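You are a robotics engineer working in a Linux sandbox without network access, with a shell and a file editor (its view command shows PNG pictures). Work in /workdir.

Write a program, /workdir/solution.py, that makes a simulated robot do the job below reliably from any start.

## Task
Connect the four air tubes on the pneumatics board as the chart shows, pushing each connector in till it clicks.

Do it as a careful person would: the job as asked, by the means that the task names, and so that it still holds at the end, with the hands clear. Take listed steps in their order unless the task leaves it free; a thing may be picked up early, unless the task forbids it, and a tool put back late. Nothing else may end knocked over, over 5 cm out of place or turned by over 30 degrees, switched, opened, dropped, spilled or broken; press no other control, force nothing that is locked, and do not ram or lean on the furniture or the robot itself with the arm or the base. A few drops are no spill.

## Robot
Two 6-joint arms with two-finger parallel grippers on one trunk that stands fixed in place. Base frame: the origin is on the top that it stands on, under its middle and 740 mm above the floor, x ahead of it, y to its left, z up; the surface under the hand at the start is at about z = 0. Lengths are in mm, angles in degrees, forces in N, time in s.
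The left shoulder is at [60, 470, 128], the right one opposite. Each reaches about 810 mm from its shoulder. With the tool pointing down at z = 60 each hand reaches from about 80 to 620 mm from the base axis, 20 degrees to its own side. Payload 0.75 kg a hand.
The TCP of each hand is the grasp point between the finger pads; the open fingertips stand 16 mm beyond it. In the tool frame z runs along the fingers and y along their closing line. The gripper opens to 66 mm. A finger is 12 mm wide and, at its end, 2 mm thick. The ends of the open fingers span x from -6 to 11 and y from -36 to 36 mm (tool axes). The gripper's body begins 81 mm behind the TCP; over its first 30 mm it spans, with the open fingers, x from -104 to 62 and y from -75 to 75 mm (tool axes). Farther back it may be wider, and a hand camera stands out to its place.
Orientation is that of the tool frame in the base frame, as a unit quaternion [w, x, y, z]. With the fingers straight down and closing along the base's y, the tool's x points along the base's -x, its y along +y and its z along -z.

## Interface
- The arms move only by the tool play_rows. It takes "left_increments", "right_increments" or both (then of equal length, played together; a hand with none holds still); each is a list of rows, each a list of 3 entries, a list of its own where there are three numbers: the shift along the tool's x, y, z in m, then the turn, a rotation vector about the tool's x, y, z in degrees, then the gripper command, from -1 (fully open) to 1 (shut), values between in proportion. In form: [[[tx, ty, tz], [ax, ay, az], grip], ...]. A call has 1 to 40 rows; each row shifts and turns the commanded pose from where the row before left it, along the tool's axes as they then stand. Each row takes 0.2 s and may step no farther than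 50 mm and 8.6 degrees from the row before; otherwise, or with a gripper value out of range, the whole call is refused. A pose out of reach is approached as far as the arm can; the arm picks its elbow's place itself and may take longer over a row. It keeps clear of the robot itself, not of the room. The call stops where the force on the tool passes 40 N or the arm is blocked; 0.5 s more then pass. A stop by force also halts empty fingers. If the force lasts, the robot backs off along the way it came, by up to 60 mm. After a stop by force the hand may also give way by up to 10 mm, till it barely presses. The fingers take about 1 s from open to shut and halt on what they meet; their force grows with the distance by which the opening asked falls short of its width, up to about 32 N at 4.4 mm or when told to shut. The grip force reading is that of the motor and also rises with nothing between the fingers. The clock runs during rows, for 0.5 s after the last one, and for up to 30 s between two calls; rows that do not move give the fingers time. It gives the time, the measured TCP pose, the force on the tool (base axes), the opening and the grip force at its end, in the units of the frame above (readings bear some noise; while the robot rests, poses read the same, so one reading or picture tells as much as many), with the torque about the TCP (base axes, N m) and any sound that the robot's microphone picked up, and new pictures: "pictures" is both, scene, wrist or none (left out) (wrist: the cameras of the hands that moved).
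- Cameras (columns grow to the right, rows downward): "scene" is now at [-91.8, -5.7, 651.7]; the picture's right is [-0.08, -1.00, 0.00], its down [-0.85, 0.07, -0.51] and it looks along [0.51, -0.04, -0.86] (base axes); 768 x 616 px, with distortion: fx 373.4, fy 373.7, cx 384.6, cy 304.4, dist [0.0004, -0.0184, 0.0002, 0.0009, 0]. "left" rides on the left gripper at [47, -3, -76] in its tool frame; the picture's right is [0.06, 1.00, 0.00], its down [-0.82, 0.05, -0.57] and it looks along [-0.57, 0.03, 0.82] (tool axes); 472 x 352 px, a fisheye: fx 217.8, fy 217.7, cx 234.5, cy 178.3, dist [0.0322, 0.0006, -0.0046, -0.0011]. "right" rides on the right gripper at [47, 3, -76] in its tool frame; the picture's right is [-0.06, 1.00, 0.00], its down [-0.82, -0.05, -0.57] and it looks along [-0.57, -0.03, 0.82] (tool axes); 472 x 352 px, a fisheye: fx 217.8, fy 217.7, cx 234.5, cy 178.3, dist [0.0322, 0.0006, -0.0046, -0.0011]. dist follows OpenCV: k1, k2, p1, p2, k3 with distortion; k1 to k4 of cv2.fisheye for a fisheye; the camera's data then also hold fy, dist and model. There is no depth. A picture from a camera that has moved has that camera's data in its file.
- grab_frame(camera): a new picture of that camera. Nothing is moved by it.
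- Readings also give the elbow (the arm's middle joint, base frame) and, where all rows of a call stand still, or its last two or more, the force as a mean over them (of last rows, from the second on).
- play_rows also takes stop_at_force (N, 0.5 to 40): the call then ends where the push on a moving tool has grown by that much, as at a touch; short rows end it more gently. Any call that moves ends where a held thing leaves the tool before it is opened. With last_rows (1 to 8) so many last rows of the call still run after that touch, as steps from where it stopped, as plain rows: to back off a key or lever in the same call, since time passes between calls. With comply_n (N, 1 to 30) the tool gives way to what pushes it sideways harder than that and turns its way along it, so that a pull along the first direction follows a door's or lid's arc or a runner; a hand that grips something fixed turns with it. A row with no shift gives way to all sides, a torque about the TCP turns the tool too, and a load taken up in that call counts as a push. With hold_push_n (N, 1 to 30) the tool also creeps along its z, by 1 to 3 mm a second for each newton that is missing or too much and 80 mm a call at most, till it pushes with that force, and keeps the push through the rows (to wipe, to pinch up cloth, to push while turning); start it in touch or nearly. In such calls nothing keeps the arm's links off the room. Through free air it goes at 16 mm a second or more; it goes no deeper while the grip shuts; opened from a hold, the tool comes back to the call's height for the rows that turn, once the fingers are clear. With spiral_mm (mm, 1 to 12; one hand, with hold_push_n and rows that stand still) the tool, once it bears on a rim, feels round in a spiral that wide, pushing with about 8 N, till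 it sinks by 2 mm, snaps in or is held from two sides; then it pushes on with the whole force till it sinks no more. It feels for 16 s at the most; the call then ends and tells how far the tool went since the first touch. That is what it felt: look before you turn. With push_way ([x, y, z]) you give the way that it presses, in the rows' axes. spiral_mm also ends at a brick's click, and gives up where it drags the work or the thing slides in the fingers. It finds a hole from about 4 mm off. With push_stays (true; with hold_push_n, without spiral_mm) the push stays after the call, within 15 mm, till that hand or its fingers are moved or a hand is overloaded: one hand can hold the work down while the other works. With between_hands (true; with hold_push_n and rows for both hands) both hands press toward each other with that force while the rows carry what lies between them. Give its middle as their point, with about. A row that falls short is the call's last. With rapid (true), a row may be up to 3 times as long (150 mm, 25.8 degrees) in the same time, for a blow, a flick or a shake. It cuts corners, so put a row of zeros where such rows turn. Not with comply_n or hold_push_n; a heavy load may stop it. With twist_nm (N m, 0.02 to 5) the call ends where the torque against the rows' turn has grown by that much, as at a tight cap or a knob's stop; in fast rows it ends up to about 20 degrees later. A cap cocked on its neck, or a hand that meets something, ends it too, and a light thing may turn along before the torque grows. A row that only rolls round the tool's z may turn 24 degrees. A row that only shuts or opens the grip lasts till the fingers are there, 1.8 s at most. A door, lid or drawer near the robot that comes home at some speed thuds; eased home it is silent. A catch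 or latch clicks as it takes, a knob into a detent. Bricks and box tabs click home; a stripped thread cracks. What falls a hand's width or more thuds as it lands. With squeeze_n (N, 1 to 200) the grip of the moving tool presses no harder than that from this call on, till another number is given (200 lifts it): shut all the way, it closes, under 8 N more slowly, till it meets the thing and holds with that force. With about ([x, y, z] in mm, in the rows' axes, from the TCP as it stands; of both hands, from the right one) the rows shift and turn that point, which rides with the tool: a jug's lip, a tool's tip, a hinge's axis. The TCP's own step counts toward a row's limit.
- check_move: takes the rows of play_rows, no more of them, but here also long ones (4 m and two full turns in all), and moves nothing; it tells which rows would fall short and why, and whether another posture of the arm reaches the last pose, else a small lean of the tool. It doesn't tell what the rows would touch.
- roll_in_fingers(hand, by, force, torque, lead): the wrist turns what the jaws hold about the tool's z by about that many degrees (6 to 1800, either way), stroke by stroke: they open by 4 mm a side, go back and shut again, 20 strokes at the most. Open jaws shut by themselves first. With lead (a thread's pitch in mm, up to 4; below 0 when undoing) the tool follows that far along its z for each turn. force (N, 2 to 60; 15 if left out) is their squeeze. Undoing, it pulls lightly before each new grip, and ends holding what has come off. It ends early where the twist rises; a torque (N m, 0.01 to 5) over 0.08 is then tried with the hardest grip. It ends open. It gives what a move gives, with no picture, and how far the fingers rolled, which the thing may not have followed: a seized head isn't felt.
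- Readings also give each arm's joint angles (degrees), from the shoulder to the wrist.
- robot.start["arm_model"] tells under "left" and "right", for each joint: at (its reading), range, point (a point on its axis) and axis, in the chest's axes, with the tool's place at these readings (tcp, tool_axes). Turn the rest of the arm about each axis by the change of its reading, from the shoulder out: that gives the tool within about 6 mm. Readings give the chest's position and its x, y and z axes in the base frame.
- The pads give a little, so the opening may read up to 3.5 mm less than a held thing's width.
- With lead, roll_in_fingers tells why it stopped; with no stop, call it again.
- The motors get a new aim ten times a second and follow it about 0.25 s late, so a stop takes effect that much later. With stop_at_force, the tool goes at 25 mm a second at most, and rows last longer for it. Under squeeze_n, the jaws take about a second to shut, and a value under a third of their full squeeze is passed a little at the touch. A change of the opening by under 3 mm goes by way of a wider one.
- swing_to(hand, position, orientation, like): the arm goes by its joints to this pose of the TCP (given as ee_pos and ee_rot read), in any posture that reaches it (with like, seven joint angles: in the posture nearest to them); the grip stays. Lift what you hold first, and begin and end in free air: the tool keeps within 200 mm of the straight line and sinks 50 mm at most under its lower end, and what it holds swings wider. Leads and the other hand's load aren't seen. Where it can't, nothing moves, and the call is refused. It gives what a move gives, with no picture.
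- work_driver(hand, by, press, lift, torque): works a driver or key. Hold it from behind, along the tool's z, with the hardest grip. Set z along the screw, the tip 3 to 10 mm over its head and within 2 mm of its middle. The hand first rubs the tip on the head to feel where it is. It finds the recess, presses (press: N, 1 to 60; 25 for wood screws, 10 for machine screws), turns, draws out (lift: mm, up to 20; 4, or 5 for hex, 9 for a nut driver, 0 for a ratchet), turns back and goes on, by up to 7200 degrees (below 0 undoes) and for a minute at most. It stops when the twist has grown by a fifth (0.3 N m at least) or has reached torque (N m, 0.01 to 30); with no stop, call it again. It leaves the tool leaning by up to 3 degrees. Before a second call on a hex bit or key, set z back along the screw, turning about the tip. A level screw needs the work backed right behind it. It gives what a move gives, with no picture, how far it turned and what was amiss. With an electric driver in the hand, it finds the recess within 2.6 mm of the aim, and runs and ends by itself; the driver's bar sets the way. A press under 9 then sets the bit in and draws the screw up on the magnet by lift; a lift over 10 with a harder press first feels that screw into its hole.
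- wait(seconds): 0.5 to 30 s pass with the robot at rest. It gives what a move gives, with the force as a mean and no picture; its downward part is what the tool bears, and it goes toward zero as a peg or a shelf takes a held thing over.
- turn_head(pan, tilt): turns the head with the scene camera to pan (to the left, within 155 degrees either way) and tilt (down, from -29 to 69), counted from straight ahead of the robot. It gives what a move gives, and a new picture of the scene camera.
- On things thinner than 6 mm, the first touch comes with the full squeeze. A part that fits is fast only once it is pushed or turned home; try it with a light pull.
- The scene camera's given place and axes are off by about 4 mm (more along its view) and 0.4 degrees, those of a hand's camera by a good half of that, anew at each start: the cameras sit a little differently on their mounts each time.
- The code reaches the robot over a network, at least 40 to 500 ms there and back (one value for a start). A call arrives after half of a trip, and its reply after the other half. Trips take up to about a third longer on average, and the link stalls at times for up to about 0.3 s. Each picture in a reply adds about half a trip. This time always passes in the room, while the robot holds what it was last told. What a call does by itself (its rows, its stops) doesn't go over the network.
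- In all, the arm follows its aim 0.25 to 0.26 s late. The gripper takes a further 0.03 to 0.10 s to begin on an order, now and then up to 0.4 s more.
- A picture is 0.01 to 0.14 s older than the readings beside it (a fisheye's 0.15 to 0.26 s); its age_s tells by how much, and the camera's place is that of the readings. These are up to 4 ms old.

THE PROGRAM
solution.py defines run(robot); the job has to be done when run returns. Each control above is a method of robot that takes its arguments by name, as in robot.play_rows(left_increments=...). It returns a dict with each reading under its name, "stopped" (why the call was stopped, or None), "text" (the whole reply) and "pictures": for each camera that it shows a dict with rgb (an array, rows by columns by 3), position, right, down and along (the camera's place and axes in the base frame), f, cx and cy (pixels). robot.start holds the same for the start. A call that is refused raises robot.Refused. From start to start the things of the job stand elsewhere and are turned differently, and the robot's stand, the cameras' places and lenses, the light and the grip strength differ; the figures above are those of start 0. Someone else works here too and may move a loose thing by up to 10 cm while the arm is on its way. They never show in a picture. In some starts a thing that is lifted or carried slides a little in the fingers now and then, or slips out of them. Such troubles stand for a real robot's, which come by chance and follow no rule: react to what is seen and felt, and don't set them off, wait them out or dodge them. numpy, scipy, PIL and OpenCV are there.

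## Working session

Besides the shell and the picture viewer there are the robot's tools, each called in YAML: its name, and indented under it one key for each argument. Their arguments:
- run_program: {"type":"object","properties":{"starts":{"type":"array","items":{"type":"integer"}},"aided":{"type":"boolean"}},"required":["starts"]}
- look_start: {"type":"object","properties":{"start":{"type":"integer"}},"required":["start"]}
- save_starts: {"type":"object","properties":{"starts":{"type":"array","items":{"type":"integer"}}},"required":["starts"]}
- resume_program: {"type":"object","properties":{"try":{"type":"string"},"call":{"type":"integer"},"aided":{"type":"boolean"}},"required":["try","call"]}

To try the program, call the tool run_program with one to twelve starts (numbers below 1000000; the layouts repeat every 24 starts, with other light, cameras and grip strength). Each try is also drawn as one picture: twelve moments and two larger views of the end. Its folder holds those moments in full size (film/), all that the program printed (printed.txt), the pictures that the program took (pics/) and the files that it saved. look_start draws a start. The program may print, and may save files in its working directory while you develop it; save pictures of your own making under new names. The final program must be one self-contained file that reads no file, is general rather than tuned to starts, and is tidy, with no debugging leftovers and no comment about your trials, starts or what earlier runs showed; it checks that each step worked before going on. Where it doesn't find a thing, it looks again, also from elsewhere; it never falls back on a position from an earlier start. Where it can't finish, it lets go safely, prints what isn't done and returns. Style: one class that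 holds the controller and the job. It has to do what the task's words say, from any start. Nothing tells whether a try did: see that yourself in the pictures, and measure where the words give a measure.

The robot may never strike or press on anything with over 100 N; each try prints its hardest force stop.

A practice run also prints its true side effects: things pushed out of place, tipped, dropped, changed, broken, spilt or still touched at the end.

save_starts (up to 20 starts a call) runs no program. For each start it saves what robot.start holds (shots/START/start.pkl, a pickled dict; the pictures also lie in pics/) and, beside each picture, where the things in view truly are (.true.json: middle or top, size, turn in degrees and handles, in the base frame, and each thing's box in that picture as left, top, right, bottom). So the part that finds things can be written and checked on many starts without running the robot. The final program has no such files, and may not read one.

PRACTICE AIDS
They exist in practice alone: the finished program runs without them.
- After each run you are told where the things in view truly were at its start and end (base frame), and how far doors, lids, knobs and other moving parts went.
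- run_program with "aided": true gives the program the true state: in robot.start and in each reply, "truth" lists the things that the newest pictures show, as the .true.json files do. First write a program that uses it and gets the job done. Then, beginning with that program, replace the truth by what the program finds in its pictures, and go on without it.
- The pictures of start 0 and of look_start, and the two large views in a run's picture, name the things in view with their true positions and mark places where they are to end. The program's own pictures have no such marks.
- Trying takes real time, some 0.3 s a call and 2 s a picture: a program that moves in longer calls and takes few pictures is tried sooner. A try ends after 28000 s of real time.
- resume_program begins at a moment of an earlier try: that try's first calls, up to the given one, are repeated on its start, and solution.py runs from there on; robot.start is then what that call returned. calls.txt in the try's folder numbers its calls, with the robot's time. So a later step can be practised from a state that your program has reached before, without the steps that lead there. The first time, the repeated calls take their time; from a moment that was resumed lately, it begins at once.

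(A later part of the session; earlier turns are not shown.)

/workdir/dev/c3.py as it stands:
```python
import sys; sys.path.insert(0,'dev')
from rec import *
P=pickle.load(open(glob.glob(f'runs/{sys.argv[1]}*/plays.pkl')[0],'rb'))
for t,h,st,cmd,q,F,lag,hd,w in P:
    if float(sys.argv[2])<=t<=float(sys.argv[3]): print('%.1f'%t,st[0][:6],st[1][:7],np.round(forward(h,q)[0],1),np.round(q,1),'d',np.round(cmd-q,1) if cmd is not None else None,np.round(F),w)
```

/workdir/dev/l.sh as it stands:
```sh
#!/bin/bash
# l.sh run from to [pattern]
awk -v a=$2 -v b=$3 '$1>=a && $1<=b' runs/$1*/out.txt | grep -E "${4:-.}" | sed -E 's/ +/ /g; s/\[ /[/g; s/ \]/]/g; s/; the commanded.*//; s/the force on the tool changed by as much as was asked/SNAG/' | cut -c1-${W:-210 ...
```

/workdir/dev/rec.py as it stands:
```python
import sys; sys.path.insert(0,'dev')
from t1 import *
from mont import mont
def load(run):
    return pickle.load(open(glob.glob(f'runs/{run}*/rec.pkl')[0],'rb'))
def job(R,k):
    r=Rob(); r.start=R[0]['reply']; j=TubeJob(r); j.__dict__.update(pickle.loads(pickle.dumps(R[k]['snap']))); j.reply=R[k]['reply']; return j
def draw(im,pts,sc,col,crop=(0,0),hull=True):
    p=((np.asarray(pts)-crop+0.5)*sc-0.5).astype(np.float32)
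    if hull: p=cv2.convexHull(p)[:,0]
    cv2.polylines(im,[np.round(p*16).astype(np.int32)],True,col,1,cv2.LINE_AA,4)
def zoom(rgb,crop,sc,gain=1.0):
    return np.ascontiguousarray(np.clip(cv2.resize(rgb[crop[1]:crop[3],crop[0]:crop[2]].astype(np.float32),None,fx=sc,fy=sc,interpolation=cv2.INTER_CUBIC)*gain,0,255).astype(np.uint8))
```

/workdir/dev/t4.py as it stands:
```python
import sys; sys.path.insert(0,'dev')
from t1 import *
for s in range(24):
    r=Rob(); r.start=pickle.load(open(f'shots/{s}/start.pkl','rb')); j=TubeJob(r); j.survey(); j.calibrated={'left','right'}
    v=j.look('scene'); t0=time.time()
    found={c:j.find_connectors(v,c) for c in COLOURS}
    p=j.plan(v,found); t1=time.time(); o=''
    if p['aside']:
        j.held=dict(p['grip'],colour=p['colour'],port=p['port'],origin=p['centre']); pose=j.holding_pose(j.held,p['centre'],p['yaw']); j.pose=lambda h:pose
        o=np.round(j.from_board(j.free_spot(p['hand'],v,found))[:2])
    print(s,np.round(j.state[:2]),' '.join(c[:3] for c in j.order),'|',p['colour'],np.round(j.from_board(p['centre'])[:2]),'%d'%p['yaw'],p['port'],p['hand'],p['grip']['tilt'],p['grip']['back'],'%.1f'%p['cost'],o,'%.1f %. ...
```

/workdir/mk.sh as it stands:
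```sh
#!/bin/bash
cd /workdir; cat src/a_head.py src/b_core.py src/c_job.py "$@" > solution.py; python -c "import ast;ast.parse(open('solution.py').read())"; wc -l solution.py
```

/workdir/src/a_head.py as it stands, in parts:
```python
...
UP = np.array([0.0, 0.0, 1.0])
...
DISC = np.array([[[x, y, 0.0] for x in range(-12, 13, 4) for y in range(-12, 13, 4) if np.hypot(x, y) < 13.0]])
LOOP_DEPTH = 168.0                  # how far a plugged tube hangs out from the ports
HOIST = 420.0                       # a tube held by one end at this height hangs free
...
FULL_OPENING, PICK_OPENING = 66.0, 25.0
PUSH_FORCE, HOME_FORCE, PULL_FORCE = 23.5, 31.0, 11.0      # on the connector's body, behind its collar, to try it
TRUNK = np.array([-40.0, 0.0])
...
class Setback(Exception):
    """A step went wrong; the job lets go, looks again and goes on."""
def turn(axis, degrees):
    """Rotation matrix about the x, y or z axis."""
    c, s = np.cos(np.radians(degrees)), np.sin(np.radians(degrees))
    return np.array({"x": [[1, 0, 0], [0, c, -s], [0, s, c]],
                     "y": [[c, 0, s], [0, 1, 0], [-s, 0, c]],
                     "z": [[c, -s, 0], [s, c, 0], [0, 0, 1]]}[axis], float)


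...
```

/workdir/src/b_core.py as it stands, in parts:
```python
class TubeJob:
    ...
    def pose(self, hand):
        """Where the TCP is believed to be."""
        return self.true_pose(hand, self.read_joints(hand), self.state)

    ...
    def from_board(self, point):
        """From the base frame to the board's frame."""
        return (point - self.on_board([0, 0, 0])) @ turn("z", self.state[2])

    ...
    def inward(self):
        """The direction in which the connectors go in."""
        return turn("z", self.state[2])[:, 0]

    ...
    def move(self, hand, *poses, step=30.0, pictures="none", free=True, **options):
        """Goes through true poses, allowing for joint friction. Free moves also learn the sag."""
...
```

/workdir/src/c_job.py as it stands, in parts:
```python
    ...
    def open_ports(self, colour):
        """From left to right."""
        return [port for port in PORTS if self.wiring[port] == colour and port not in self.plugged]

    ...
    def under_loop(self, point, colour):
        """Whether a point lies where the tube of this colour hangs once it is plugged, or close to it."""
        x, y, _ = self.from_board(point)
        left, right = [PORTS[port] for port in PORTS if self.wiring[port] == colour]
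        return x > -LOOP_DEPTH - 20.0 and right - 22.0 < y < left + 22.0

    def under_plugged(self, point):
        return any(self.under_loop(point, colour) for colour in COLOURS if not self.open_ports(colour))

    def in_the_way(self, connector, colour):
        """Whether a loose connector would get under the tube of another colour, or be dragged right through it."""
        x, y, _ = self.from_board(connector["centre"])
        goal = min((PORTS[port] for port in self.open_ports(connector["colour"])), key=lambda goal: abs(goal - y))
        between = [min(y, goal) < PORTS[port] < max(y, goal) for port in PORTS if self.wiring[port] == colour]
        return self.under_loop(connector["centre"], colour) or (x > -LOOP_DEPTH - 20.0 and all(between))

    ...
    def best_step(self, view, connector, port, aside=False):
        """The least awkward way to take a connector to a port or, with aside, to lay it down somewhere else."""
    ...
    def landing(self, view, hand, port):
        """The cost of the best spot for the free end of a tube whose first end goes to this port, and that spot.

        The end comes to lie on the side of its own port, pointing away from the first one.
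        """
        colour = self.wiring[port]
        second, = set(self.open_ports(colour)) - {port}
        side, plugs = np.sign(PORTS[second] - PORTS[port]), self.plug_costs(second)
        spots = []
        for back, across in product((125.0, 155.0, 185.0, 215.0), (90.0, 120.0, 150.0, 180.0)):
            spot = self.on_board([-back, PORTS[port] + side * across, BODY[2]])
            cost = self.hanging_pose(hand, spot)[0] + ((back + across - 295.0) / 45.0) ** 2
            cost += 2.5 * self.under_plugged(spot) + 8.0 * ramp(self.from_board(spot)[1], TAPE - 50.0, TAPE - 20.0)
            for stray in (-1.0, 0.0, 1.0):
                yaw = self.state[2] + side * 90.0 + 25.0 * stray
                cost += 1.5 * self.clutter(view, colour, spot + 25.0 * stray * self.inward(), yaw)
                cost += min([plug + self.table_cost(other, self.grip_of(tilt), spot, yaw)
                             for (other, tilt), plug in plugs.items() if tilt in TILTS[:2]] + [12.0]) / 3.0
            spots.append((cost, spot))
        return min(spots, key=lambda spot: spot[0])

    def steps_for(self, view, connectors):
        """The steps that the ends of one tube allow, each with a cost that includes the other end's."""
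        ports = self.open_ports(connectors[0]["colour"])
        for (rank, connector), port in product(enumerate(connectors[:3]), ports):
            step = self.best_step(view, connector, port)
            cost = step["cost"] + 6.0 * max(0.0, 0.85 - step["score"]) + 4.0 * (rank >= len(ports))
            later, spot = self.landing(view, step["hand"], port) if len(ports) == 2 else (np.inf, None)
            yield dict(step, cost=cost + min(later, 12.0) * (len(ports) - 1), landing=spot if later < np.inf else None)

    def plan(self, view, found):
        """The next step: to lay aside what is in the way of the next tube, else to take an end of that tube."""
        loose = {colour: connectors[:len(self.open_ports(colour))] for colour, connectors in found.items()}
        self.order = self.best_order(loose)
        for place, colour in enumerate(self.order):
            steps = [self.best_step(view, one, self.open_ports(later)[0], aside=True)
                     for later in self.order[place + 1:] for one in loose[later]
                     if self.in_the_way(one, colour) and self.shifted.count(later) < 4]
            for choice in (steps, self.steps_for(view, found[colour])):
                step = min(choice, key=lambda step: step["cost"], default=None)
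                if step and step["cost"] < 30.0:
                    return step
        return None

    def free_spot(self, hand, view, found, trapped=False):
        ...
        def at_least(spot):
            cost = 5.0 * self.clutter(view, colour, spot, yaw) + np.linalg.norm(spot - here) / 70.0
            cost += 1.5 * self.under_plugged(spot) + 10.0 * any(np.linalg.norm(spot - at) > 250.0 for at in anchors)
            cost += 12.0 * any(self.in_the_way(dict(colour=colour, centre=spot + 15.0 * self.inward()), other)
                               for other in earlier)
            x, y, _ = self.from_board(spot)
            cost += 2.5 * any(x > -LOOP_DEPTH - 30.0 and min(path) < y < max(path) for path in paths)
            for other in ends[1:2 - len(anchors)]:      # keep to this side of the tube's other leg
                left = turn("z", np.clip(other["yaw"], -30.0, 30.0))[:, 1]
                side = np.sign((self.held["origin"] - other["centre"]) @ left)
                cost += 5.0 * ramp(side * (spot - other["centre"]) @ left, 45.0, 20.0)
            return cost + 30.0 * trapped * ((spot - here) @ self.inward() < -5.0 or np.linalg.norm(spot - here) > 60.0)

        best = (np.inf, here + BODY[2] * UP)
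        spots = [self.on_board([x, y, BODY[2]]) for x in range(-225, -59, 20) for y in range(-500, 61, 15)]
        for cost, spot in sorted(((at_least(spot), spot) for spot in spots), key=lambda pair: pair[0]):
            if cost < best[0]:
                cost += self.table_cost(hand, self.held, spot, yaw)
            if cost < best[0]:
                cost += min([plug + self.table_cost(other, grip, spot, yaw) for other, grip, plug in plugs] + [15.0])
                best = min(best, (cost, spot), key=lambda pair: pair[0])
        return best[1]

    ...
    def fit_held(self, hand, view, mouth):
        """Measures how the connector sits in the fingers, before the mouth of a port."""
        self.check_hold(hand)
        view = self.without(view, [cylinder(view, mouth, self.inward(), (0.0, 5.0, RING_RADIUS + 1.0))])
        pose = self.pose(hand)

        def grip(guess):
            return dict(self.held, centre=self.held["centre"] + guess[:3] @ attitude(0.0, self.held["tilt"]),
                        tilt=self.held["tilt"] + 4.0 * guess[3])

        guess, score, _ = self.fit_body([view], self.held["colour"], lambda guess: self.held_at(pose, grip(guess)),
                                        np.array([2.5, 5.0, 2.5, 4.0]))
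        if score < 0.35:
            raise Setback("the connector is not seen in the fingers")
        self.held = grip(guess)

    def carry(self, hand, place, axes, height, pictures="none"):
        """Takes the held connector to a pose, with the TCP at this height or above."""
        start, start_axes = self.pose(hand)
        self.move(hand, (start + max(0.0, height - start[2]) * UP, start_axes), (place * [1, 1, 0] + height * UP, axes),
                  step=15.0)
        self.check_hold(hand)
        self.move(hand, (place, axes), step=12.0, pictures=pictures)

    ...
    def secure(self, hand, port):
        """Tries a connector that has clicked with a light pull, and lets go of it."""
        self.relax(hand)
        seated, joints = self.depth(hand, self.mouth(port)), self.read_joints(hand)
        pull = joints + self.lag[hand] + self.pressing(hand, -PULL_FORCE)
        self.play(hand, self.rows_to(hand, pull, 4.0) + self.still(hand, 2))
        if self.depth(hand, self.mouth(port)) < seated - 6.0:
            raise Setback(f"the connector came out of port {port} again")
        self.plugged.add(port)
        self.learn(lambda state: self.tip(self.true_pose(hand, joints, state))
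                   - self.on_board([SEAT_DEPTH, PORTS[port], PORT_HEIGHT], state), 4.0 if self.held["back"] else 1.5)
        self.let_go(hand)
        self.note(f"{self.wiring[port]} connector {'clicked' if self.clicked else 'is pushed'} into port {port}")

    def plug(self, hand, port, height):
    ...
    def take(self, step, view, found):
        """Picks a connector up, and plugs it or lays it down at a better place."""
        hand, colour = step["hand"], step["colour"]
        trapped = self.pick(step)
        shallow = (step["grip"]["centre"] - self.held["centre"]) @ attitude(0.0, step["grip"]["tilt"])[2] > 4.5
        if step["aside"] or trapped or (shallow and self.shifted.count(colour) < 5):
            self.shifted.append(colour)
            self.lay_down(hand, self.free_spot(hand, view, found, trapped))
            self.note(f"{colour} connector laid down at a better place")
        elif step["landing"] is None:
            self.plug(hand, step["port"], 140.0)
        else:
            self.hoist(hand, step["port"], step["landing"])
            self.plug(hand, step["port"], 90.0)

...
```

View /workdir/v/m.png

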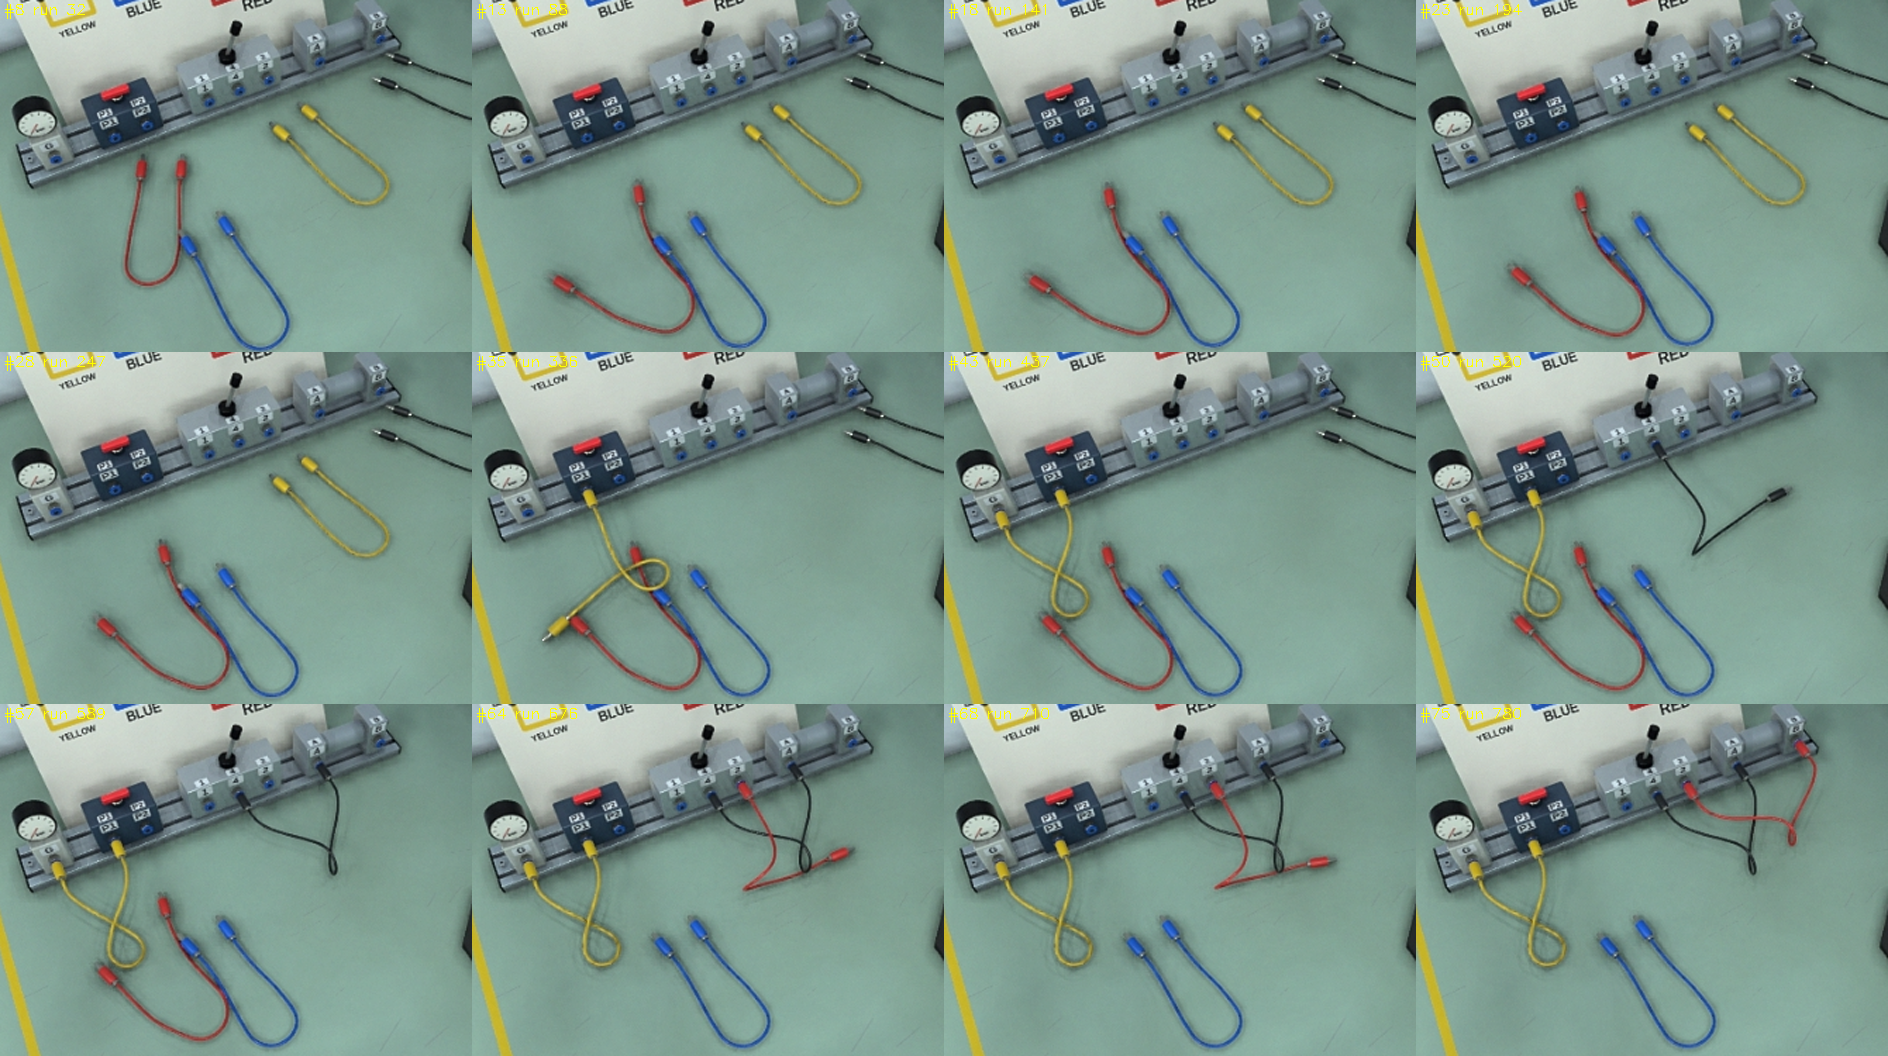

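```bash
cd /workdir && python - <<'E'
p='src/c_job.py'; s=open(p).read()
def rep(a,b,cnt=1):
    global s
    assert s.count(a)>=1, a
    s=s.replace(a,b,cnt)
rep('''        return x > -LOOP_DEPTH - 20.0 and right - 22.0 < y < left + 22.0''','''        return x > -LOOP_DEPTH and right - 22.0 < y < left + 22.0''')
rep('''(x > -LOOP_DEPTH - 20.0 and all(between))''','''(x > -LOOP_DEPTH and all(between))''')
rep('''centre=spot + 15.0 * self.inward()), other)''','''centre=spot + 35.0 * self.inward()), other)''')
rep('''any(x > -LOOP_DEPTH - 30.0 and''','''any(x > -LOOP_DEPTH - 25.0 and''')
rep('''cost += 1.5 * self.under_plugged(spot) + 10.0''','''cost += 1.5 * self.under_plugged(spot + 15.0 * self.inward()) + 10.0''')
rep('''cost += 2.5 * self.under_plugged(spot) + 8.0 *''','''cost += 2.5 * self.under_plugged(spot + 15.0 * self.inward())
            cost += 8.0 *''')
rep('''for x in range(-225, -59, 20)''','''for x in range(-230, -69, 20)''')
rep('''(90.0, 120.0, 150.0, 180.0))''','''(95.0, 125.0))''')
a=s.index('    def steps_for('); b=s.index('    def plan(self')
s=s[:a]+'''    def steps_for(self, view, connectors):
        """The steps that the ends of one tube allow. A tube twists unless its left end goes to the left port."""
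        ports = self.open_ports(connectors[0]["colour"])
        legs = [self.from_board(one["centre"] - 90.0 * turn("z", one["yaw"])[:, 0])[1] for one in connectors[:2]]
        for (rank, connector), port in product(enumerate(connectors[:3]), ports):
            step = dict(self.best_step(view, connector, port), landing=None)
            step["cost"] += 6.0 * max(0.0, 0.85 - step["score"]) + 4.0 * (rank >= len(ports))
            if len(ports) == 2:
                later, spot = self.landing(view, step["hand"], port)
                step["cost"] += min(later, 12.0) + 4.0 * ((rank == np.argmax(legs)) != (port == ports[0]))
                step["landing"] = spot if later < np.inf else None
            yield step

'''+s[b:]
rep('''                                        np.array([2.5, 5.0, 2.5, 4.0]))
        if score < 0.35:
            raise Setback("the connector is not seen in the fingers")
        self.held = grip(guess)
''','''                                        np.array([2.5, 5.0, 2.5, 1.0]))
        if score < 0.35:
            raise Setback("the connector is not seen in the fingers")
        self.held = grip(guess)
        if self.held["colour"] == "black":      # its dark ends make it look longer, as if its tip were raised
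            self.held["tilt"] += 6.0
''')
rep('''        """Takes the held connector to a pose, with the TCP at this height or above."""
        start, start_axes = self.pose(hand)
        self.move(hand, (start + max(0.0, height - start[2]) * UP, start_axes), (place * [1, 1, 0] + height * UP, axes),
                  step=15.0)
''','''        """Takes the held connector to a pose, by way of this height above it."""
        start, start_axes = self.pose(hand)
        self.move(hand, (start + max(0.0, min(height, 70.0) - start[2]) * UP, start_axes),
                  (place * [1, 1, 0] + height * UP, axes), step=15.0)
''')
rep('''self.plug(hand, step["port"], 140.0)''','''self.plug(hand, step["port"], 120.0)''')
rep('''seated - 6.0:''','''seated - 5.0:''')
open(p,'w').write(s)
p='src/a_head.py'; s=open(p).read()
rep('23.5, 31.0, 11.0','23.5, 31.0, 6.0')
rep('LOOP_DEPTH = 168.0','LOOP_DEPTH = 172.0')
open(p,'w').write(s)
E
./mk.sh dev/dbg.py; python dev/t4.py | cut -c1-110 | head -12
```

```text
1482 solution.py
0 [419. 107.] yel bla red blu | blue [-79. -12.] 11 P2 left 30.0 0.0 6.0 [-210.  -35.] 0.6 0.5s
1 [417. 106.] yel bla red blu | blue [-109.  -29.] -28 P2 left 30.0 0.0 6.4 [-210.  -65.] 0.6 0.6s
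2 [381. 101.] yel bla red blu | blue [-120.  -11.] -34 P2 left 30.0 0.0 5.4 [-210.   40.] 0.7 0.5s
3 [469.  55.] yel red blu bla | blue [-48.   6.] 11 P2 left 30.0 0.0 5.8 [-210.  -35.] 0.5 0.5s
4 [379. 108.] bla red yel blu | black [ -81. -357.] 23 A right 14.0 0.0 3.6  1.2 0.0s
5 [423. 102.] yel bla red blu | red [-59. -81.] 13 2 right 30.0 0.0 6.2 [-210. -110.] 0.7 0.5s
6 [429.  99.] yel bla red blu | blue [-128.    4.] 29 P2 left 30.0 0.0 5.7 [-210.  -50.] 0.5 0.5s
7 [417. 109.] yel red blu bla | blue [-101.  -51.] 11 P2 left 30.0 0.0 5.8 [-210.  -80.] 0.4 0.4s
8 [430.  99.] yel bla red blu | blue [-81. -50.] 4 P2 left 30.0 0.0 5.9 [-210.  -80.] 0.4 0.4s
9 [429. 100.] yel bla red blu | blue [-93. -37.] 14 P2 left 30.0 0.0 5.6 [-210.  -80.] 0.4 0.5s
10 [423.  46.] yel bla red blu | red [-38. -94.] -25 2 left 38.0 0.0 7.8 [-210.  -20.] 0.5 0.5s
11 [425. 102.] yel bla red blu | red [-36. -54.] 1 2 left 30.0 0.0 6.9 [-210.  -65.] 0.4 0.4s
```

run_program:
  starts: [76,82,59,64,61]
  aided: true

```text
start 76: the program ran to its end; ended at 966 s after 546 calls; force stops 0; side effects: none; picture: runs/030_start76/film.png
truly, at the start (base frame, mm): yellow air tube middle [144.0, -118.0, 3.0]; yellow connector middle [240.0, -72.0, 7.0], turned -79.0 degrees; yellow connector middle [250.0, -125.0, 7.0], turned -79.0 degrees; blue air tube middle [173.0, 78.0, 4.0]; blue connector middle [277.0, 93.0, 7.0], turned -97.0 degrees; blue connector middle [274.0, 38.0, 6.0], turned -100.0 degrees; black air tube middle [193.0, -263.0, 3.0]; black connector middle [277.0, -199.0, 7.0], turned -67.0 degrees; black connector middle [298.0, -248.0, 7.0], turned -67.0 degrees; red air tube middle [232.0, 26.0, 3.0]; red connector middle [337.0, 32.0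, 7.0], turned -103.0 degrees; red connector middle [330.0, -22.0, 7.0], turned -101.0 degrees; exhaust silencer middle [370.0, 334.0, 32.0], turned -90.0 degrees; solenoid coil middle [291.0, 352.0, 14.0], turned -90.0 degrees; seal plate middle [170.0, 446.0, 12.0], turned -90.0 degrees; seal plate middle [170.0, 508.0, 12.0], turned -90.0 degrees
truly, at the end (base frame, mm): yellow air tube middle [265.0, 67.0, 24.0]; yellow connector middle [365.0, 105.0, 42.0], turned -90.0 degrees; yellow connector middle [365.0, 25.0, 42.0], turned -90.0 degrees; blue air tube middle [265.0, -66.0, 22.0]; blue connector middle [365.0, -20.0, 42.0], turned -90.0 degrees; blue connector middle [365.0, -110.0, 42.0], turned -90.0 degrees; black air tube middle [267.0, -218.0, 21.0]; black connector middle [365.0, -155.0, 42.0], turned -90.0 degrees; black connector middle [365.0, -280.0, 42.0], turned -89.0 degrees; red air tube middle [272.0, -290.0, 26.0]; red connector middle [365.0, -200.0, 42.0], turned -90.0 degrees; red connector middle [365.0, -380.0, 42.0], turned -91.0 degrees; exhaust silencer middle [370.0, 334.0, 32.0], turned -90.0 degrees; solenoid coil middle [291.0, 352.0, 14.0], turned -90.0 degrees; seal plate middle [170.0, 446.0, 12.0], turned -90.0 degrees; seal plate middle [170.0, 508.0, 12.0], turned -90.0 degrees
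[  76.5 s] blue connector laid down at a better place
[ 128.6 s] red connector laid down at a better place
[ 177.2 s] blue connector laid down at a better place
[ 240.3 s] yellow connector laid down at a better place
[ 327.3 s] yellow connector clicked into port G
[ 405.3 s] yellow connector clicked into port P1
[ 519.3 s] black connector clicked into port A
[ 604.5 s] black connector clicked into port 4
[ 696.5 s] red connector clicked into port 2
[ 781.0 s] red connector clicked into port B
[ 867.3 s] blue connector clicked into port 1
[ 959.6 s] blue connector clicked into port P2
All four tubes are connected.

start 82: the program ran to its end; ended at 590 s after 426 calls; force stops 0; side effects: none; picture: runs/030_start82/film.png
truly, at the start (base frame, mm): yellow air tube middle [270.0, -290.0, 3.0]; yellow connector middle [362.0, -236.0, 7.0], turned -74.0 degrees; yellow connector middle [377.0, -287.0, 7.0], turned -74.0 degrees; blue air tube middle [154.0, -92.0, 3.0]; blue connector middle [254.0, -55.0, 7.0], turned -85.0 degrees; blue connector middle [259.0, -109.0, 7.0], turned -85.0 degrees; black air tube middle [308.0, -497.0, 3.0]; black connector middle [374.0, -413.0, 7.0], turned -53.0 degrees; black connector middle [407.0, -456.0, 7.0], turned -53.0 degrees; red air tube middle [285.0, -22.0, 3.0]; red connector middle [389.0, -42.0, 7.0], turned -116.0 degrees; red connector middle [366.0, -91.0, 7.0], turned -116.0 degrees; valve terminal leaflet middle [587.0, 520.0, 133.0], turned -90.0 degrees; exhaust silencer middle [420.0, 284.0, 32.0], turned -90.0 degrees; solenoid coil middle [341.0, 302.0, 14.0], turned -90.0 degrees; seal plate middle [220.0, 458.0, 12.0], turned -90.0 degrees
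truly, at the end (base frame, mm): yellow air tube middle [314.0, 15.0, 23.0]; yellow connector middle [414.0, 55.0, 42.0], turned -89.0 degrees; yellow connector middle [415.0, -25.0, 42.0], turned -90.0 degrees; blue air tube middle [315.0, -117.0, 22.0]; blue connector middle [414.0, -70.0, 42.0], turned -89.0 degrees; blue connector middle [414.0, -160.0, 42.0], turned -90.0 degrees; black air tube middle [317.0, -267.0, 22.0]; black connector middle [414.0, -205.0, 42.0], turned -90.0 degrees; black connector middle [415.0, -330.0, 42.0], turned -90.0 degrees; red air tube middle [322.0, -340.0, 24.0]; red connector middle [415.0, -250.0, 42.0], turned -90.0 degrees; red connector middle [415.0, -430.0, 42.0], turned -91.0 degrees; valve terminal leaflet middle [587.0, 520.0, 133.0], turned -90.0 degrees; exhaust silencer middle [420.0, 284.0, 32.0], turned -90.0 degrees; solenoid coil middle [341.0, 302.0, 14.0], turned -90.0 degrees; seal plate middle [220.0, 458.0, 12.0], turned -90.0 degrees
[  68.0 s] red connector laid down at a better place
[ 142.3 s] yellow connector clicked into port P1
[ 222.1 s] yellow connector clicked into port G
[ 288.4 s] black connector clicked into port 4
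[ 340.3 s] black connector clicked into port A
[ 410.2 s] red connector clicked into port 2
[ 461.9 s] red connector clicked into port B
[ 529.2 s] blue connector clicked into port 1
[ 586.0 s] blue connector clicked into port P2
All four tubes are connected.

start 59: the program ran to its end; ended at 1428 s after 964 calls; force stops 0; side effects: none; picture: runs/030_start59/film.png
truly, at the start (base frame, mm): yellow air tube middle [212.0, -203.0, 3.0]; yellow connector middle [302.0, -146.0, 7.0], turned -72.0 degrees; yellow connector middle [319.0, -197.0, 7.0], turned -72.0 degrees; blue air tube middle [168.0, 66.0, 3.0]; blue connector middle [272.0, 40.0, 7.0], turned -119.0 degrees; blue connector middle [246.0, -8.0, 7.0], turned -119.0 degrees; black air tube middle [244.0, -291.0, 3.0]; black connector middle [345.0, -257.0, 7.0], turned -86.0 degrees; black connector middle [349.0, -310.0, 7.0], turned -86.0 degrees; red air tube middle [304.0, -15.0, 3.0]; red connector middle [392.0, 52.0, 7.0], turned -89.0 degrees; red connector middle [393.0, -2.0, 7.0], turned -89.0 degrees; exhaust silencer middle [420.0, 334.0, 32.0], turned -90.0 degrees; valve terminal leaflet middle [587.0, 570.0, 133.0], turned -90.0 degrees; solenoid coil middle [341.0, 352.0, 14.0], turned -90.0 degrees; exhaust silencer middle [420.0, 282.0, 32.0], turned -90.0 degrees
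truly, at the end (base frame, mm): yellow air tube middle [314.0, 67.0, 23.0]; yellow connector middle [414.0, 105.0, 42.0], turned -89.0 degrees; yellow connector middle [415.0, 25.0, 42.0], turned -90.0 degrees; blue air tube middle [315.0, -66.0, 22.0]; blue connector middle [415.0, -20.0, 42.0], turned -90.0 degrees; blue connector middle [415.0, -110.0, 42.0], turned -90.0 degrees; black air tube middle [317.0, -215.0, 19.0]; black connector middle [415.0, -155.0, 42.0], turned -90.0 degrees; black connector middle [415.0, -280.0, 42.0], turned -90.0 degrees; red air tube middle [256.0, -121.0, 8.0]; red connector middle [232.0, -212.0, 6.0], turned 134.0 degrees; red connector middle [300.0, -198.0, 7.0], turned -172.0 degrees; exhaust silencer middle [420.0, 334.0, 32.0], turned -90.0 degrees; valve terminal leaflet middle [587.0, 570.0, 133.0], turned -90.0 degrees; solenoid coil middle [341.0, 352.0, 14.0], turned -90.0 degrees; exhaust silencer middle [420.0, 282.0, 32.0], turned -90.0 degrees
 arm stopped: stopped in row 4 (right hand): the arm was blocked (upper arm on something outside); the commanded pose is now the measured one
[ 980.3 s] the right arm stopped: stopped in row 6 (right hand): the arm was blocked (upper arm on something outside); the commanded pose is now the measured one
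[1002.0 s] the red connector is not seen plainly
[1036.7 s] the right arm stopped: stopped in row 7 (right hand): the arm was blocked (upper arm on something outside); the commanded pose is now the measured one
[1085.3 s] the right arm stopped: stopped in row 6 (right hand): the arm was blocked; the commanded pose is now the measured one
[1088.1 s] the right arm stopped: stopped in row 9 (right hand): the arm was blocked (upper arm on something outside); the commanded pose is now the measured one
[1093.2 s] the right arm stopped: stopped in row 4 (right hand): the arm was blocked (upper arm on something outside); the commanded pose is now the measured one
[1098.2 s] the right arm stopped: stopped in row 4 (right hand): the arm was blocked; the commanded pose is now the measured one
[1101.3 s] the right arm stopped: stopped in row 3 (right hand): the arm was blocked (upper arm on something outside); the commanded pose is now the measured one
[1131.8 s] the right arm stopped: stopped in row 7 (right hand): the arm was blocked; the commanded pose is now the measured one
[1181.1 s] the right arm stopped: stopped in row 8 (right hand): the arm was blocked; the commanded pose is now the measured one
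[1223.5 s] the right fingers do not hold the connector (opening 0.1)
[1224.3 s] the right arm stopped: stopped in row 1 (right hand): the held thing left the tool; the commanded pose is now the measured one
[1258.8 s] the right arm stopped: stopped in row 10 (right hand): the arm was blocked; the commanded pose is now the measured one
[1310.0 s] the right arm stopped: stopped in row 11 (right hand): the arm was blocked (upper arm on something outside); the commanded pose is now the measured one
[1359.4 s] the right arm stopped: stopped in row 8 (right hand): the arm was blocked (upper arm on something outside); the commanded pose is now the measured one
[1416.8 s] the right arm stopped: stopped in row 11 (right hand): the arm was blocked; the commanded pose is now the measured one
[1418.7 s] the right arm stopped: stopped in row 5 (right hand): the arm was blocked (upper arm on something outside); the commanded pose is now the measured one
Not done: red at 2, red at B

start 64: the program ran to its end; ended at 872 s after 518 calls; force stops 0; side effects: none; picture: runs/030_start64/film.png
truly, at the start (base frame, mm): yellow air tube middle [242.0, -113.0, 4.0]; yellow connector middle [348.0, -129.0, 7.0], turned -113.0 degrees; yellow connector middle [326.0, -178.0, 6.0], turned -111.0 degrees; blue air tube middle [245.0, 56.0, 3.0]; blue connector middle [351.0, 66.0, 7.0], turned -99.0 degrees; blue connector middle [342.0, 13.0, 7.0], turned -99.0 degrees; black air tube middle [289.0, -239.0, 3.0]; black connector middle [395.0, -250.0, 7.0], turned -111.0 degrees; black connector middle [376.0, -300.0, 7.0], turned -111.0 degrees; red air tube middle [186.0, -92.0, 5.0]; red connector middle [296.0, -85.0, 7.0], turned -94.0 degrees; red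 connector middle [281.0, -117.0, 6.0], turned -91.0 degrees; seal plate middle [220.0, 446.0, 12.0], turned -90.0 degrees; seal plate middle [220.0, 508.0, 12.0], turned -90.0 degrees; solenoid coil middle [269.0, 352.0, 14.0], turned -90.0 degrees; solenoid coil middle [341.0, 352.0, 14.0], turned -90.0 degrees
truly, at the end (base frame, mm): yellow air tube middle [315.0, 67.0, 22.0]; yellow connector middle [415.0, 105.0, 42.0], turned -90.0 degrees; yellow connector middle [415.0, 25.0, 42.0], turned -91.0 degrees; blue air tube middle [315.0, -66.0, 23.0]; blue connector middle [415.0, -20.0, 42.0], turned -90.0 degrees; blue connector middle [415.0, -110.0, 42.0], turned -90.0 degrees; black air tube middle [317.0, -218.0, 22.0]; black connector middle [415.0, -155.0, 42.0], turned -90.0 degrees; black connector middle [415.0, -280.0, 42.0], turned -90.0 degrees; red air tube middle [324.0, -286.0, 27.0]; red connector middle [414.0, -200.0, 42.0], turned 100.0 degrees; red connector middle [414.0, -380.0, 42.0], turned -94.0 degrees; seal plate middle [220.0, 446.0, 12.0], turned -90.0 degrees; seal plate middle [220.0, 508.0, 12.0], turned -90.0 degrees; solenoid coil middle [269.0, 352.0, 14.0], turned -90.0 degrees; solenoid coil middle [341.0, 352.0, 14.0], turned -90.0 degrees
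[  72.8 s] blue connector laid down at a better place
[ 122.4 s] blue connector laid down at a better place
[ 207.7 s] yellow connector clicked into port G
[ 300.0 s] red connector laid down at a better place
[ 394.4 s] yellow connector clicked into port P1
[ 474.4 s] black connector clicked into port A
[ 540.3 s] black connector clicked into port 4
[ 625.4 s] red connector clicked into port 2
[ 716.3 s] red connector clicked into port B
[ 798.6 s] blue connector clicked into port 1
[ 867.0 s] blue connector clicked into port P2
All four tubes are connected.

start 61: the program ran to its end; ended at 816 s after 584 calls; force stops 0; side effects: none; picture: runs/030_start61/film.png
truly, at the start (base frame, mm): yellow air tube middle [297.0, -133.0, 9.0]; yellow connector middle [398.0, -158.0, 7.0], turned -118.0 degrees; yellow connector middle [373.0, -206.0, 7.0], turned -118.0 degrees; blue air tube middle [258.0, 52.0, 3.0]; blue connector middle [343.0, 116.0, 7.0], turned -68.0 degrees; blue connector middle [364.0, 66.0, 7.0], turned -68.0 degrees; black air tube middle [214.0, -271.0, 3.0]; black connector middle [317.0, -300.0, 7.0], turned -120.0 degrees; black connector middle [290.0, -346.0, 7.0], turned -120.0 degrees; red air tube middle [236.0, -162.0, 3.0]; red connector middle [312.0, -87.0, 7.0], turned -60.0 degrees; red connector middle [339.0, -134.0, 7.0], turned -60.0 degrees; exhaust silencer middle [420.0, 334.0, 32.0], turned -90.0 degrees; valve terminal leaflet middle [586.0, 570.0, 133.0], turned -90.0 degrees; solenoid coil middle [341.0, 352.0, 14.0], turned -90.0 degrees; exhaust silencer middle [420.0, 282.0, 32.0], turned -90.0 degrees
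truly, at the end (base frame, mm): yellow air tube middle [316.0, 67.0, 25.0]; yellow connector middle [414.0, 105.0, 42.0], turned -90.0 degrees; yellow connector middle [415.0, 25.0, 42.0], turned -90.0 degrees; blue air tube middle [315.0, -67.0, 23.0]; blue connector middle [415.0, -20.0, 42.0], turned -90.0 degrees; blue connector middle [415.0, -110.0, 42.0], turned -90.0 degrees; black air tube middle [316.0, -216.0, 22.0]; black connector middle [415.0, -155.0, 42.0], turned -90.0 degrees; black connector middle [414.0, -280.0, 42.0], turned -90.0 degrees; red air tube middle [322.0, -289.0, 25.0]; red connector middle [415.0, -200.0, 42.0], turned -90.0 degrees; red connector middle [415.0, -380.0, 42.0], turned -91.0 degrees; exhaust silencer middle [420.0, 334.0, 32.0], turned -90.0 degrees; valve terminal leaflet middle [586.0, 570.0, 133.0], turned -90.0 degrees; solenoid coil middle [341.0, 352.0, 14.0], turned -90.0 degrees; exhaust silencer middle [420.0, 282.0, 32.0], turned -90.0 degrees
[  76.7 s] blue connector laid down at a better place
[ 116.0 s] blue connector laid down at a better place
[ 158.1 s] yellow connector laid down at a better place
[ 249.4 s] yellow connector clicked into port G
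[ 308.1 s] yellow connector clicked into port P1
[ 344.1 s] red connector laid down at a better place
[ 370.1 s] the right arm stopped: stopped in row 21 (right hand): the arm was blocked (upper arm on something outside); the commanded pose is now the measured one
[ 456.5 s] black connector clicked into port A
[ 509.9 s] black connector clicked into port 4
[ 543.4 s] the right arm stopped: stopped in row 7 (right hand): the arm was blocked (upper arm on something outside); the commanded pose is now the measured one
[ 632.5 s] red connector clicked into port 2
[ 685.2 s] red connector clicked into port B
[ 754.9 s] blue connector clicked into port 1
[ 812.2 s] blue connector clicked into port P2
All four tubes are connected.
```

```bash
cd /workdir; python dev/c3.py 030_start61 364 371 | cut -c1-170; python dev/c3.py 030_start61 536 544 | cut -c1-170; W=140 dev/l.sh 030_start59 0 1000 "PLAN|NOTE|landed" | grep -v "clicked into" | sed 's/stopped: stopped in//; s/(right hand): the arm was//'
```

```text
365.3 move pick [ 281.5 -341.9   51.3] [ 35.1  -9.7 137.6  -8.5  49.7  68.8] d [-0.1 -0.3 -0.7  0.5  0.1 -0.3] [-0. -1. -6.] 11.3
370.1 move hoist [ 320.7 -285.5  343.1] [ 28.3 -31.8 107.9  12.8  61.8  -7. ] d [ 0.1 -0.1  0.1 -0.2 -0.2  0.3] [-2. -3. -2.] 11.3
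537.5 move hoist [260.5 -28.  417. ] [ 52.9  -1.5  74.1  37.8  60.5 -45.1] d [-0.4 -0.7  0.6  0.8 -0.4 -0.1] [-7. -7. -8.] 11.6
541.5 move hoist [ 279.  -281.3  412.3] [  5.8 -41.4 117.6  66.   65.2 -68.8] d [-0.2 -0.2 -0.2 -0.5  0.4  1.2] [4. 3. 5.] 11.6
543.4 move hoist [ 326.8 -239.6  396.2] [ 26.3 -33.8 112.6  40.7  42.7 -40.9] d [ 0.1 -0.   0.  -0.1 -0.1  0.2] [2. 4. 2.] 11.6
 25.0 #8 PLAN blue [264.5 47.1] yaw -28 sc 0.99 clut 0.00 cost 5.5 P2 left 30.0 ASIDE yelblaredblu 
 59.2 NOTE blue connector laid down at a better place
 63.9 #13 PLAN red [381.7 56.2] yaw 1 sc 0.99 clut 0.28 cost 6.3 2 left 30.0 ASIDE yelblaredblu 
 116.0 NOTE red connector laid down at a better place
 120.9 #19 PLAN yellow [293.9 -141.5] yaw 18 sc 0.97 clut 0.00 cost 9.4 G right 30.0 ASIDE yelblaredblu L[235. 10.]
 156.1 NOTE yellow connector laid down at a better place
 159.7 #24 PLAN yellow [289.7 -44.8] yaw 13 sc 0.96 clut 0.01 cost 6.1 G left 30.0 yelblaredblu L[235. 10.]
 227.1 #31 PLAN yellow [216.3 18.8] yaw -73 sc 0.97 clut 0.53 cost 3.0 P1 left 30.0 yelblaredblu 
 227.1 landed yellow [-19. 8.5] yaw -73 aim [-183. -94.]
 292.9 #38 PLAN black [337.9 -302.6] yaw 7 sc 0.95 clut 0.00 cost 2.7 A right 30.0 blaredblu L[264. -156.]
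 358.5 #45 PLAN black [258.7 -179.3] yaw 69 sc 0.92 clut 0.00 cost 1.1 4 right 30.0 blaredblu 
 358.5 landed black [-5.7 -23.6] yaw 69 aim [-156. -260.]
 411.7 #52 PLAN red [211.4 53.5] yaw 30 sc 0.99 clut 0.95 cost 5.3 2 right 30.0 redblu L[266. -325.]
 442.2 NOTE the right arm  row 7  blocked (upper arm on something outside)
 444.0 NOTE the right arm  row 4  blocked (upper arm on something outside)
 449.1 NOTE the right arm  row 4  blocked (upper arm on something outside)
 454.0 NOTE the right arm  row 4  blocked (upper arm on something outside)
 456.5 NOTE the right arm  row 3  blocked
 473.0 #59 PLAN red [338.5 -173.1] yaw -2 sc 0.86 clut 0.89 cost 5.1 2 right 30.0 redblu L[266. -325.]
 473.0 landed red [72.3 152.2] yaw -2 aim [-155. -430.]
 476.6 NOTE the red connector is not where it was seen
 497.1 #65 PLAN blue [235.8 1.7] yaw -6 sc 1.00 clut 0.00 cost 2.9 1 right 30.0 blured L[234. -16.]
 579.2 #76 PLAN blue [222.6 -11.3] yaw 85 sc 0.96 clut 0.04 cost 1.5 P2 right 30.0 blured 
 579.2 landed blue [-11.4 4.2] yaw 85 aim [-185. -120.]
 648.2 #87 PLAN red [339.1 -170.9] yaw 0 sc 0.90 clut 0.93 cost 7.9 2 right 38.0 red L[266. -325.]
 652.3 NOTE the red connector is not where it was seen
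 673.4 #93 PLAN red [339.6 -171.7] yaw 0 sc 0.92 clut 0.94 cost 10.1 2 right 22.0 red L[266. -325.]
 701.4 NOTE the right arm  row 7  blocked (upper arm on something outside)
 703.2 NOTE the right arm  row 4  blocked (upper arm on something outside)
 708.5 NOTE the right arm  row 5  blocked (upper arm on something outside)
 716.1 #98 PLAN red [353.8 -205.6] yaw -42 sc 0.99 clut 0.22 cost 4.1 2 right 38.0 red L[266. -325.]
 716.1 landed red [87.4 119.7] yaw -42 aim [-155. -430.]
 750.0 NOTE the right arm  row 7  blocked
 751.9 NOTE the right arm  row 4  blocked (upper arm on something outside)
 757.1 NOTE the right arm  row 5  blocked (upper arm on something outside)
 764.7 #104 PLAN red [320.7 -199.7] yaw -37 sc 0.97 clut 0.13 cost 2.8 2 right 30.0 red L[266. -325.]
 764.7 landed red [54.4 125.6] yaw -37 aim [-155. -430.]
 792.7 NOTE the right arm  row 6  blocked (upper arm on something outside)
 794.5 NOTE the right arm  row 4  blocked (upper arm on something outside)
 799.9 NOTE the right arm  row 5  blocked
 807.5 #109 PLAN red [334.8 -217.] yaw -39 sc 0.98 clut 0.15 cost 3.1 2 right 30.0 red L[266. -325.]
 807.5 landed red [68.5 108.3] yaw -39 aim [-155. -430.]
 833.8 NOTE the right arm  row 6  blocked
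 835.6 NOTE the right arm  row 4  blocked
 840.9 NOTE the right arm  row 5  blocked (upper arm on something outside)
 845.9 NOTE the right arm  row 5  blocked
 847.0 #114 PLAN red [343.9 -250.1] yaw -52 sc 0.99 clut 0.57 cost 4.3 2 right 30.0 red L[266. -325.]
 847.0 landed red [77.6 75.2] yaw -52 aim [-155. -430.]
 849.2 NOTE the right arm  row 3  blocked
 856.5 #115 PLAN red [344. -250.1] yaw -52 sc 0.99 clut 0.58 cost 6.9 2 right 38.0 red L[266. -325.]
 883.2 NOTE the right arm  row 6  blocked
 885.5 NOTE the right arm  row 7  blocked (upper arm on something outside)
 890.7 NOTE the right arm  row 4  blocked
 895.5 NOTE the right arm  row 4  blocked (upper arm on something outside)
 896.6 #120 PLAN red [353.3 -243.8] yaw -69 sc 0.99 clut 0.20 cost 8.2 2 right 22.0 red L[266. -325.]
 896.6 landed red [87. 81.5] yaw -69 aim [-155. -430.]
 898.5 NOTE the right arm  row 3  blocked (upper arm on something outside)
 905.9 #121 PLAN red [343.6 -290.] yaw -50 sc 0.79 clut 0.82 cost 9.1 B right 30.0 red L[266. -285.]
 935.3 NOTE the right arm  row 11  blocked
 937.3 NOTE the right arm  row 5  blocked
 942.2 NOTE the right arm  row 3  blocked (upper arm on something outside)
 947.0 NOTE the right arm  row 4  blocked
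 948.1 #126 PLAN red [288.3 -289.8] yaw 89 sc 0.93 clut 0.24 cost 3.4 2 right 30.0 red L[236. -326.]
 948.1 landed red [22.3 -4.5] yaw 89 aim [-155. -390.]
 972.9 NOTE the right arm  row 5  blocked (upper arm on something outside)
 974.8 NOTE the right arm  row 4  blocked (upper arm on something outside)
 980.3 NOTE the right arm  row 6  blocked (upper arm on something outside)
 988.0 #131 PLAN red [304. -268.8] yaw 17 sc 0.94 clut 0.97 cost 6.5 2 right 22.0 red L[266. -325.]
 988.0 landed red [67.7 56.7] yaw 17 aim [-185. -430.]
```

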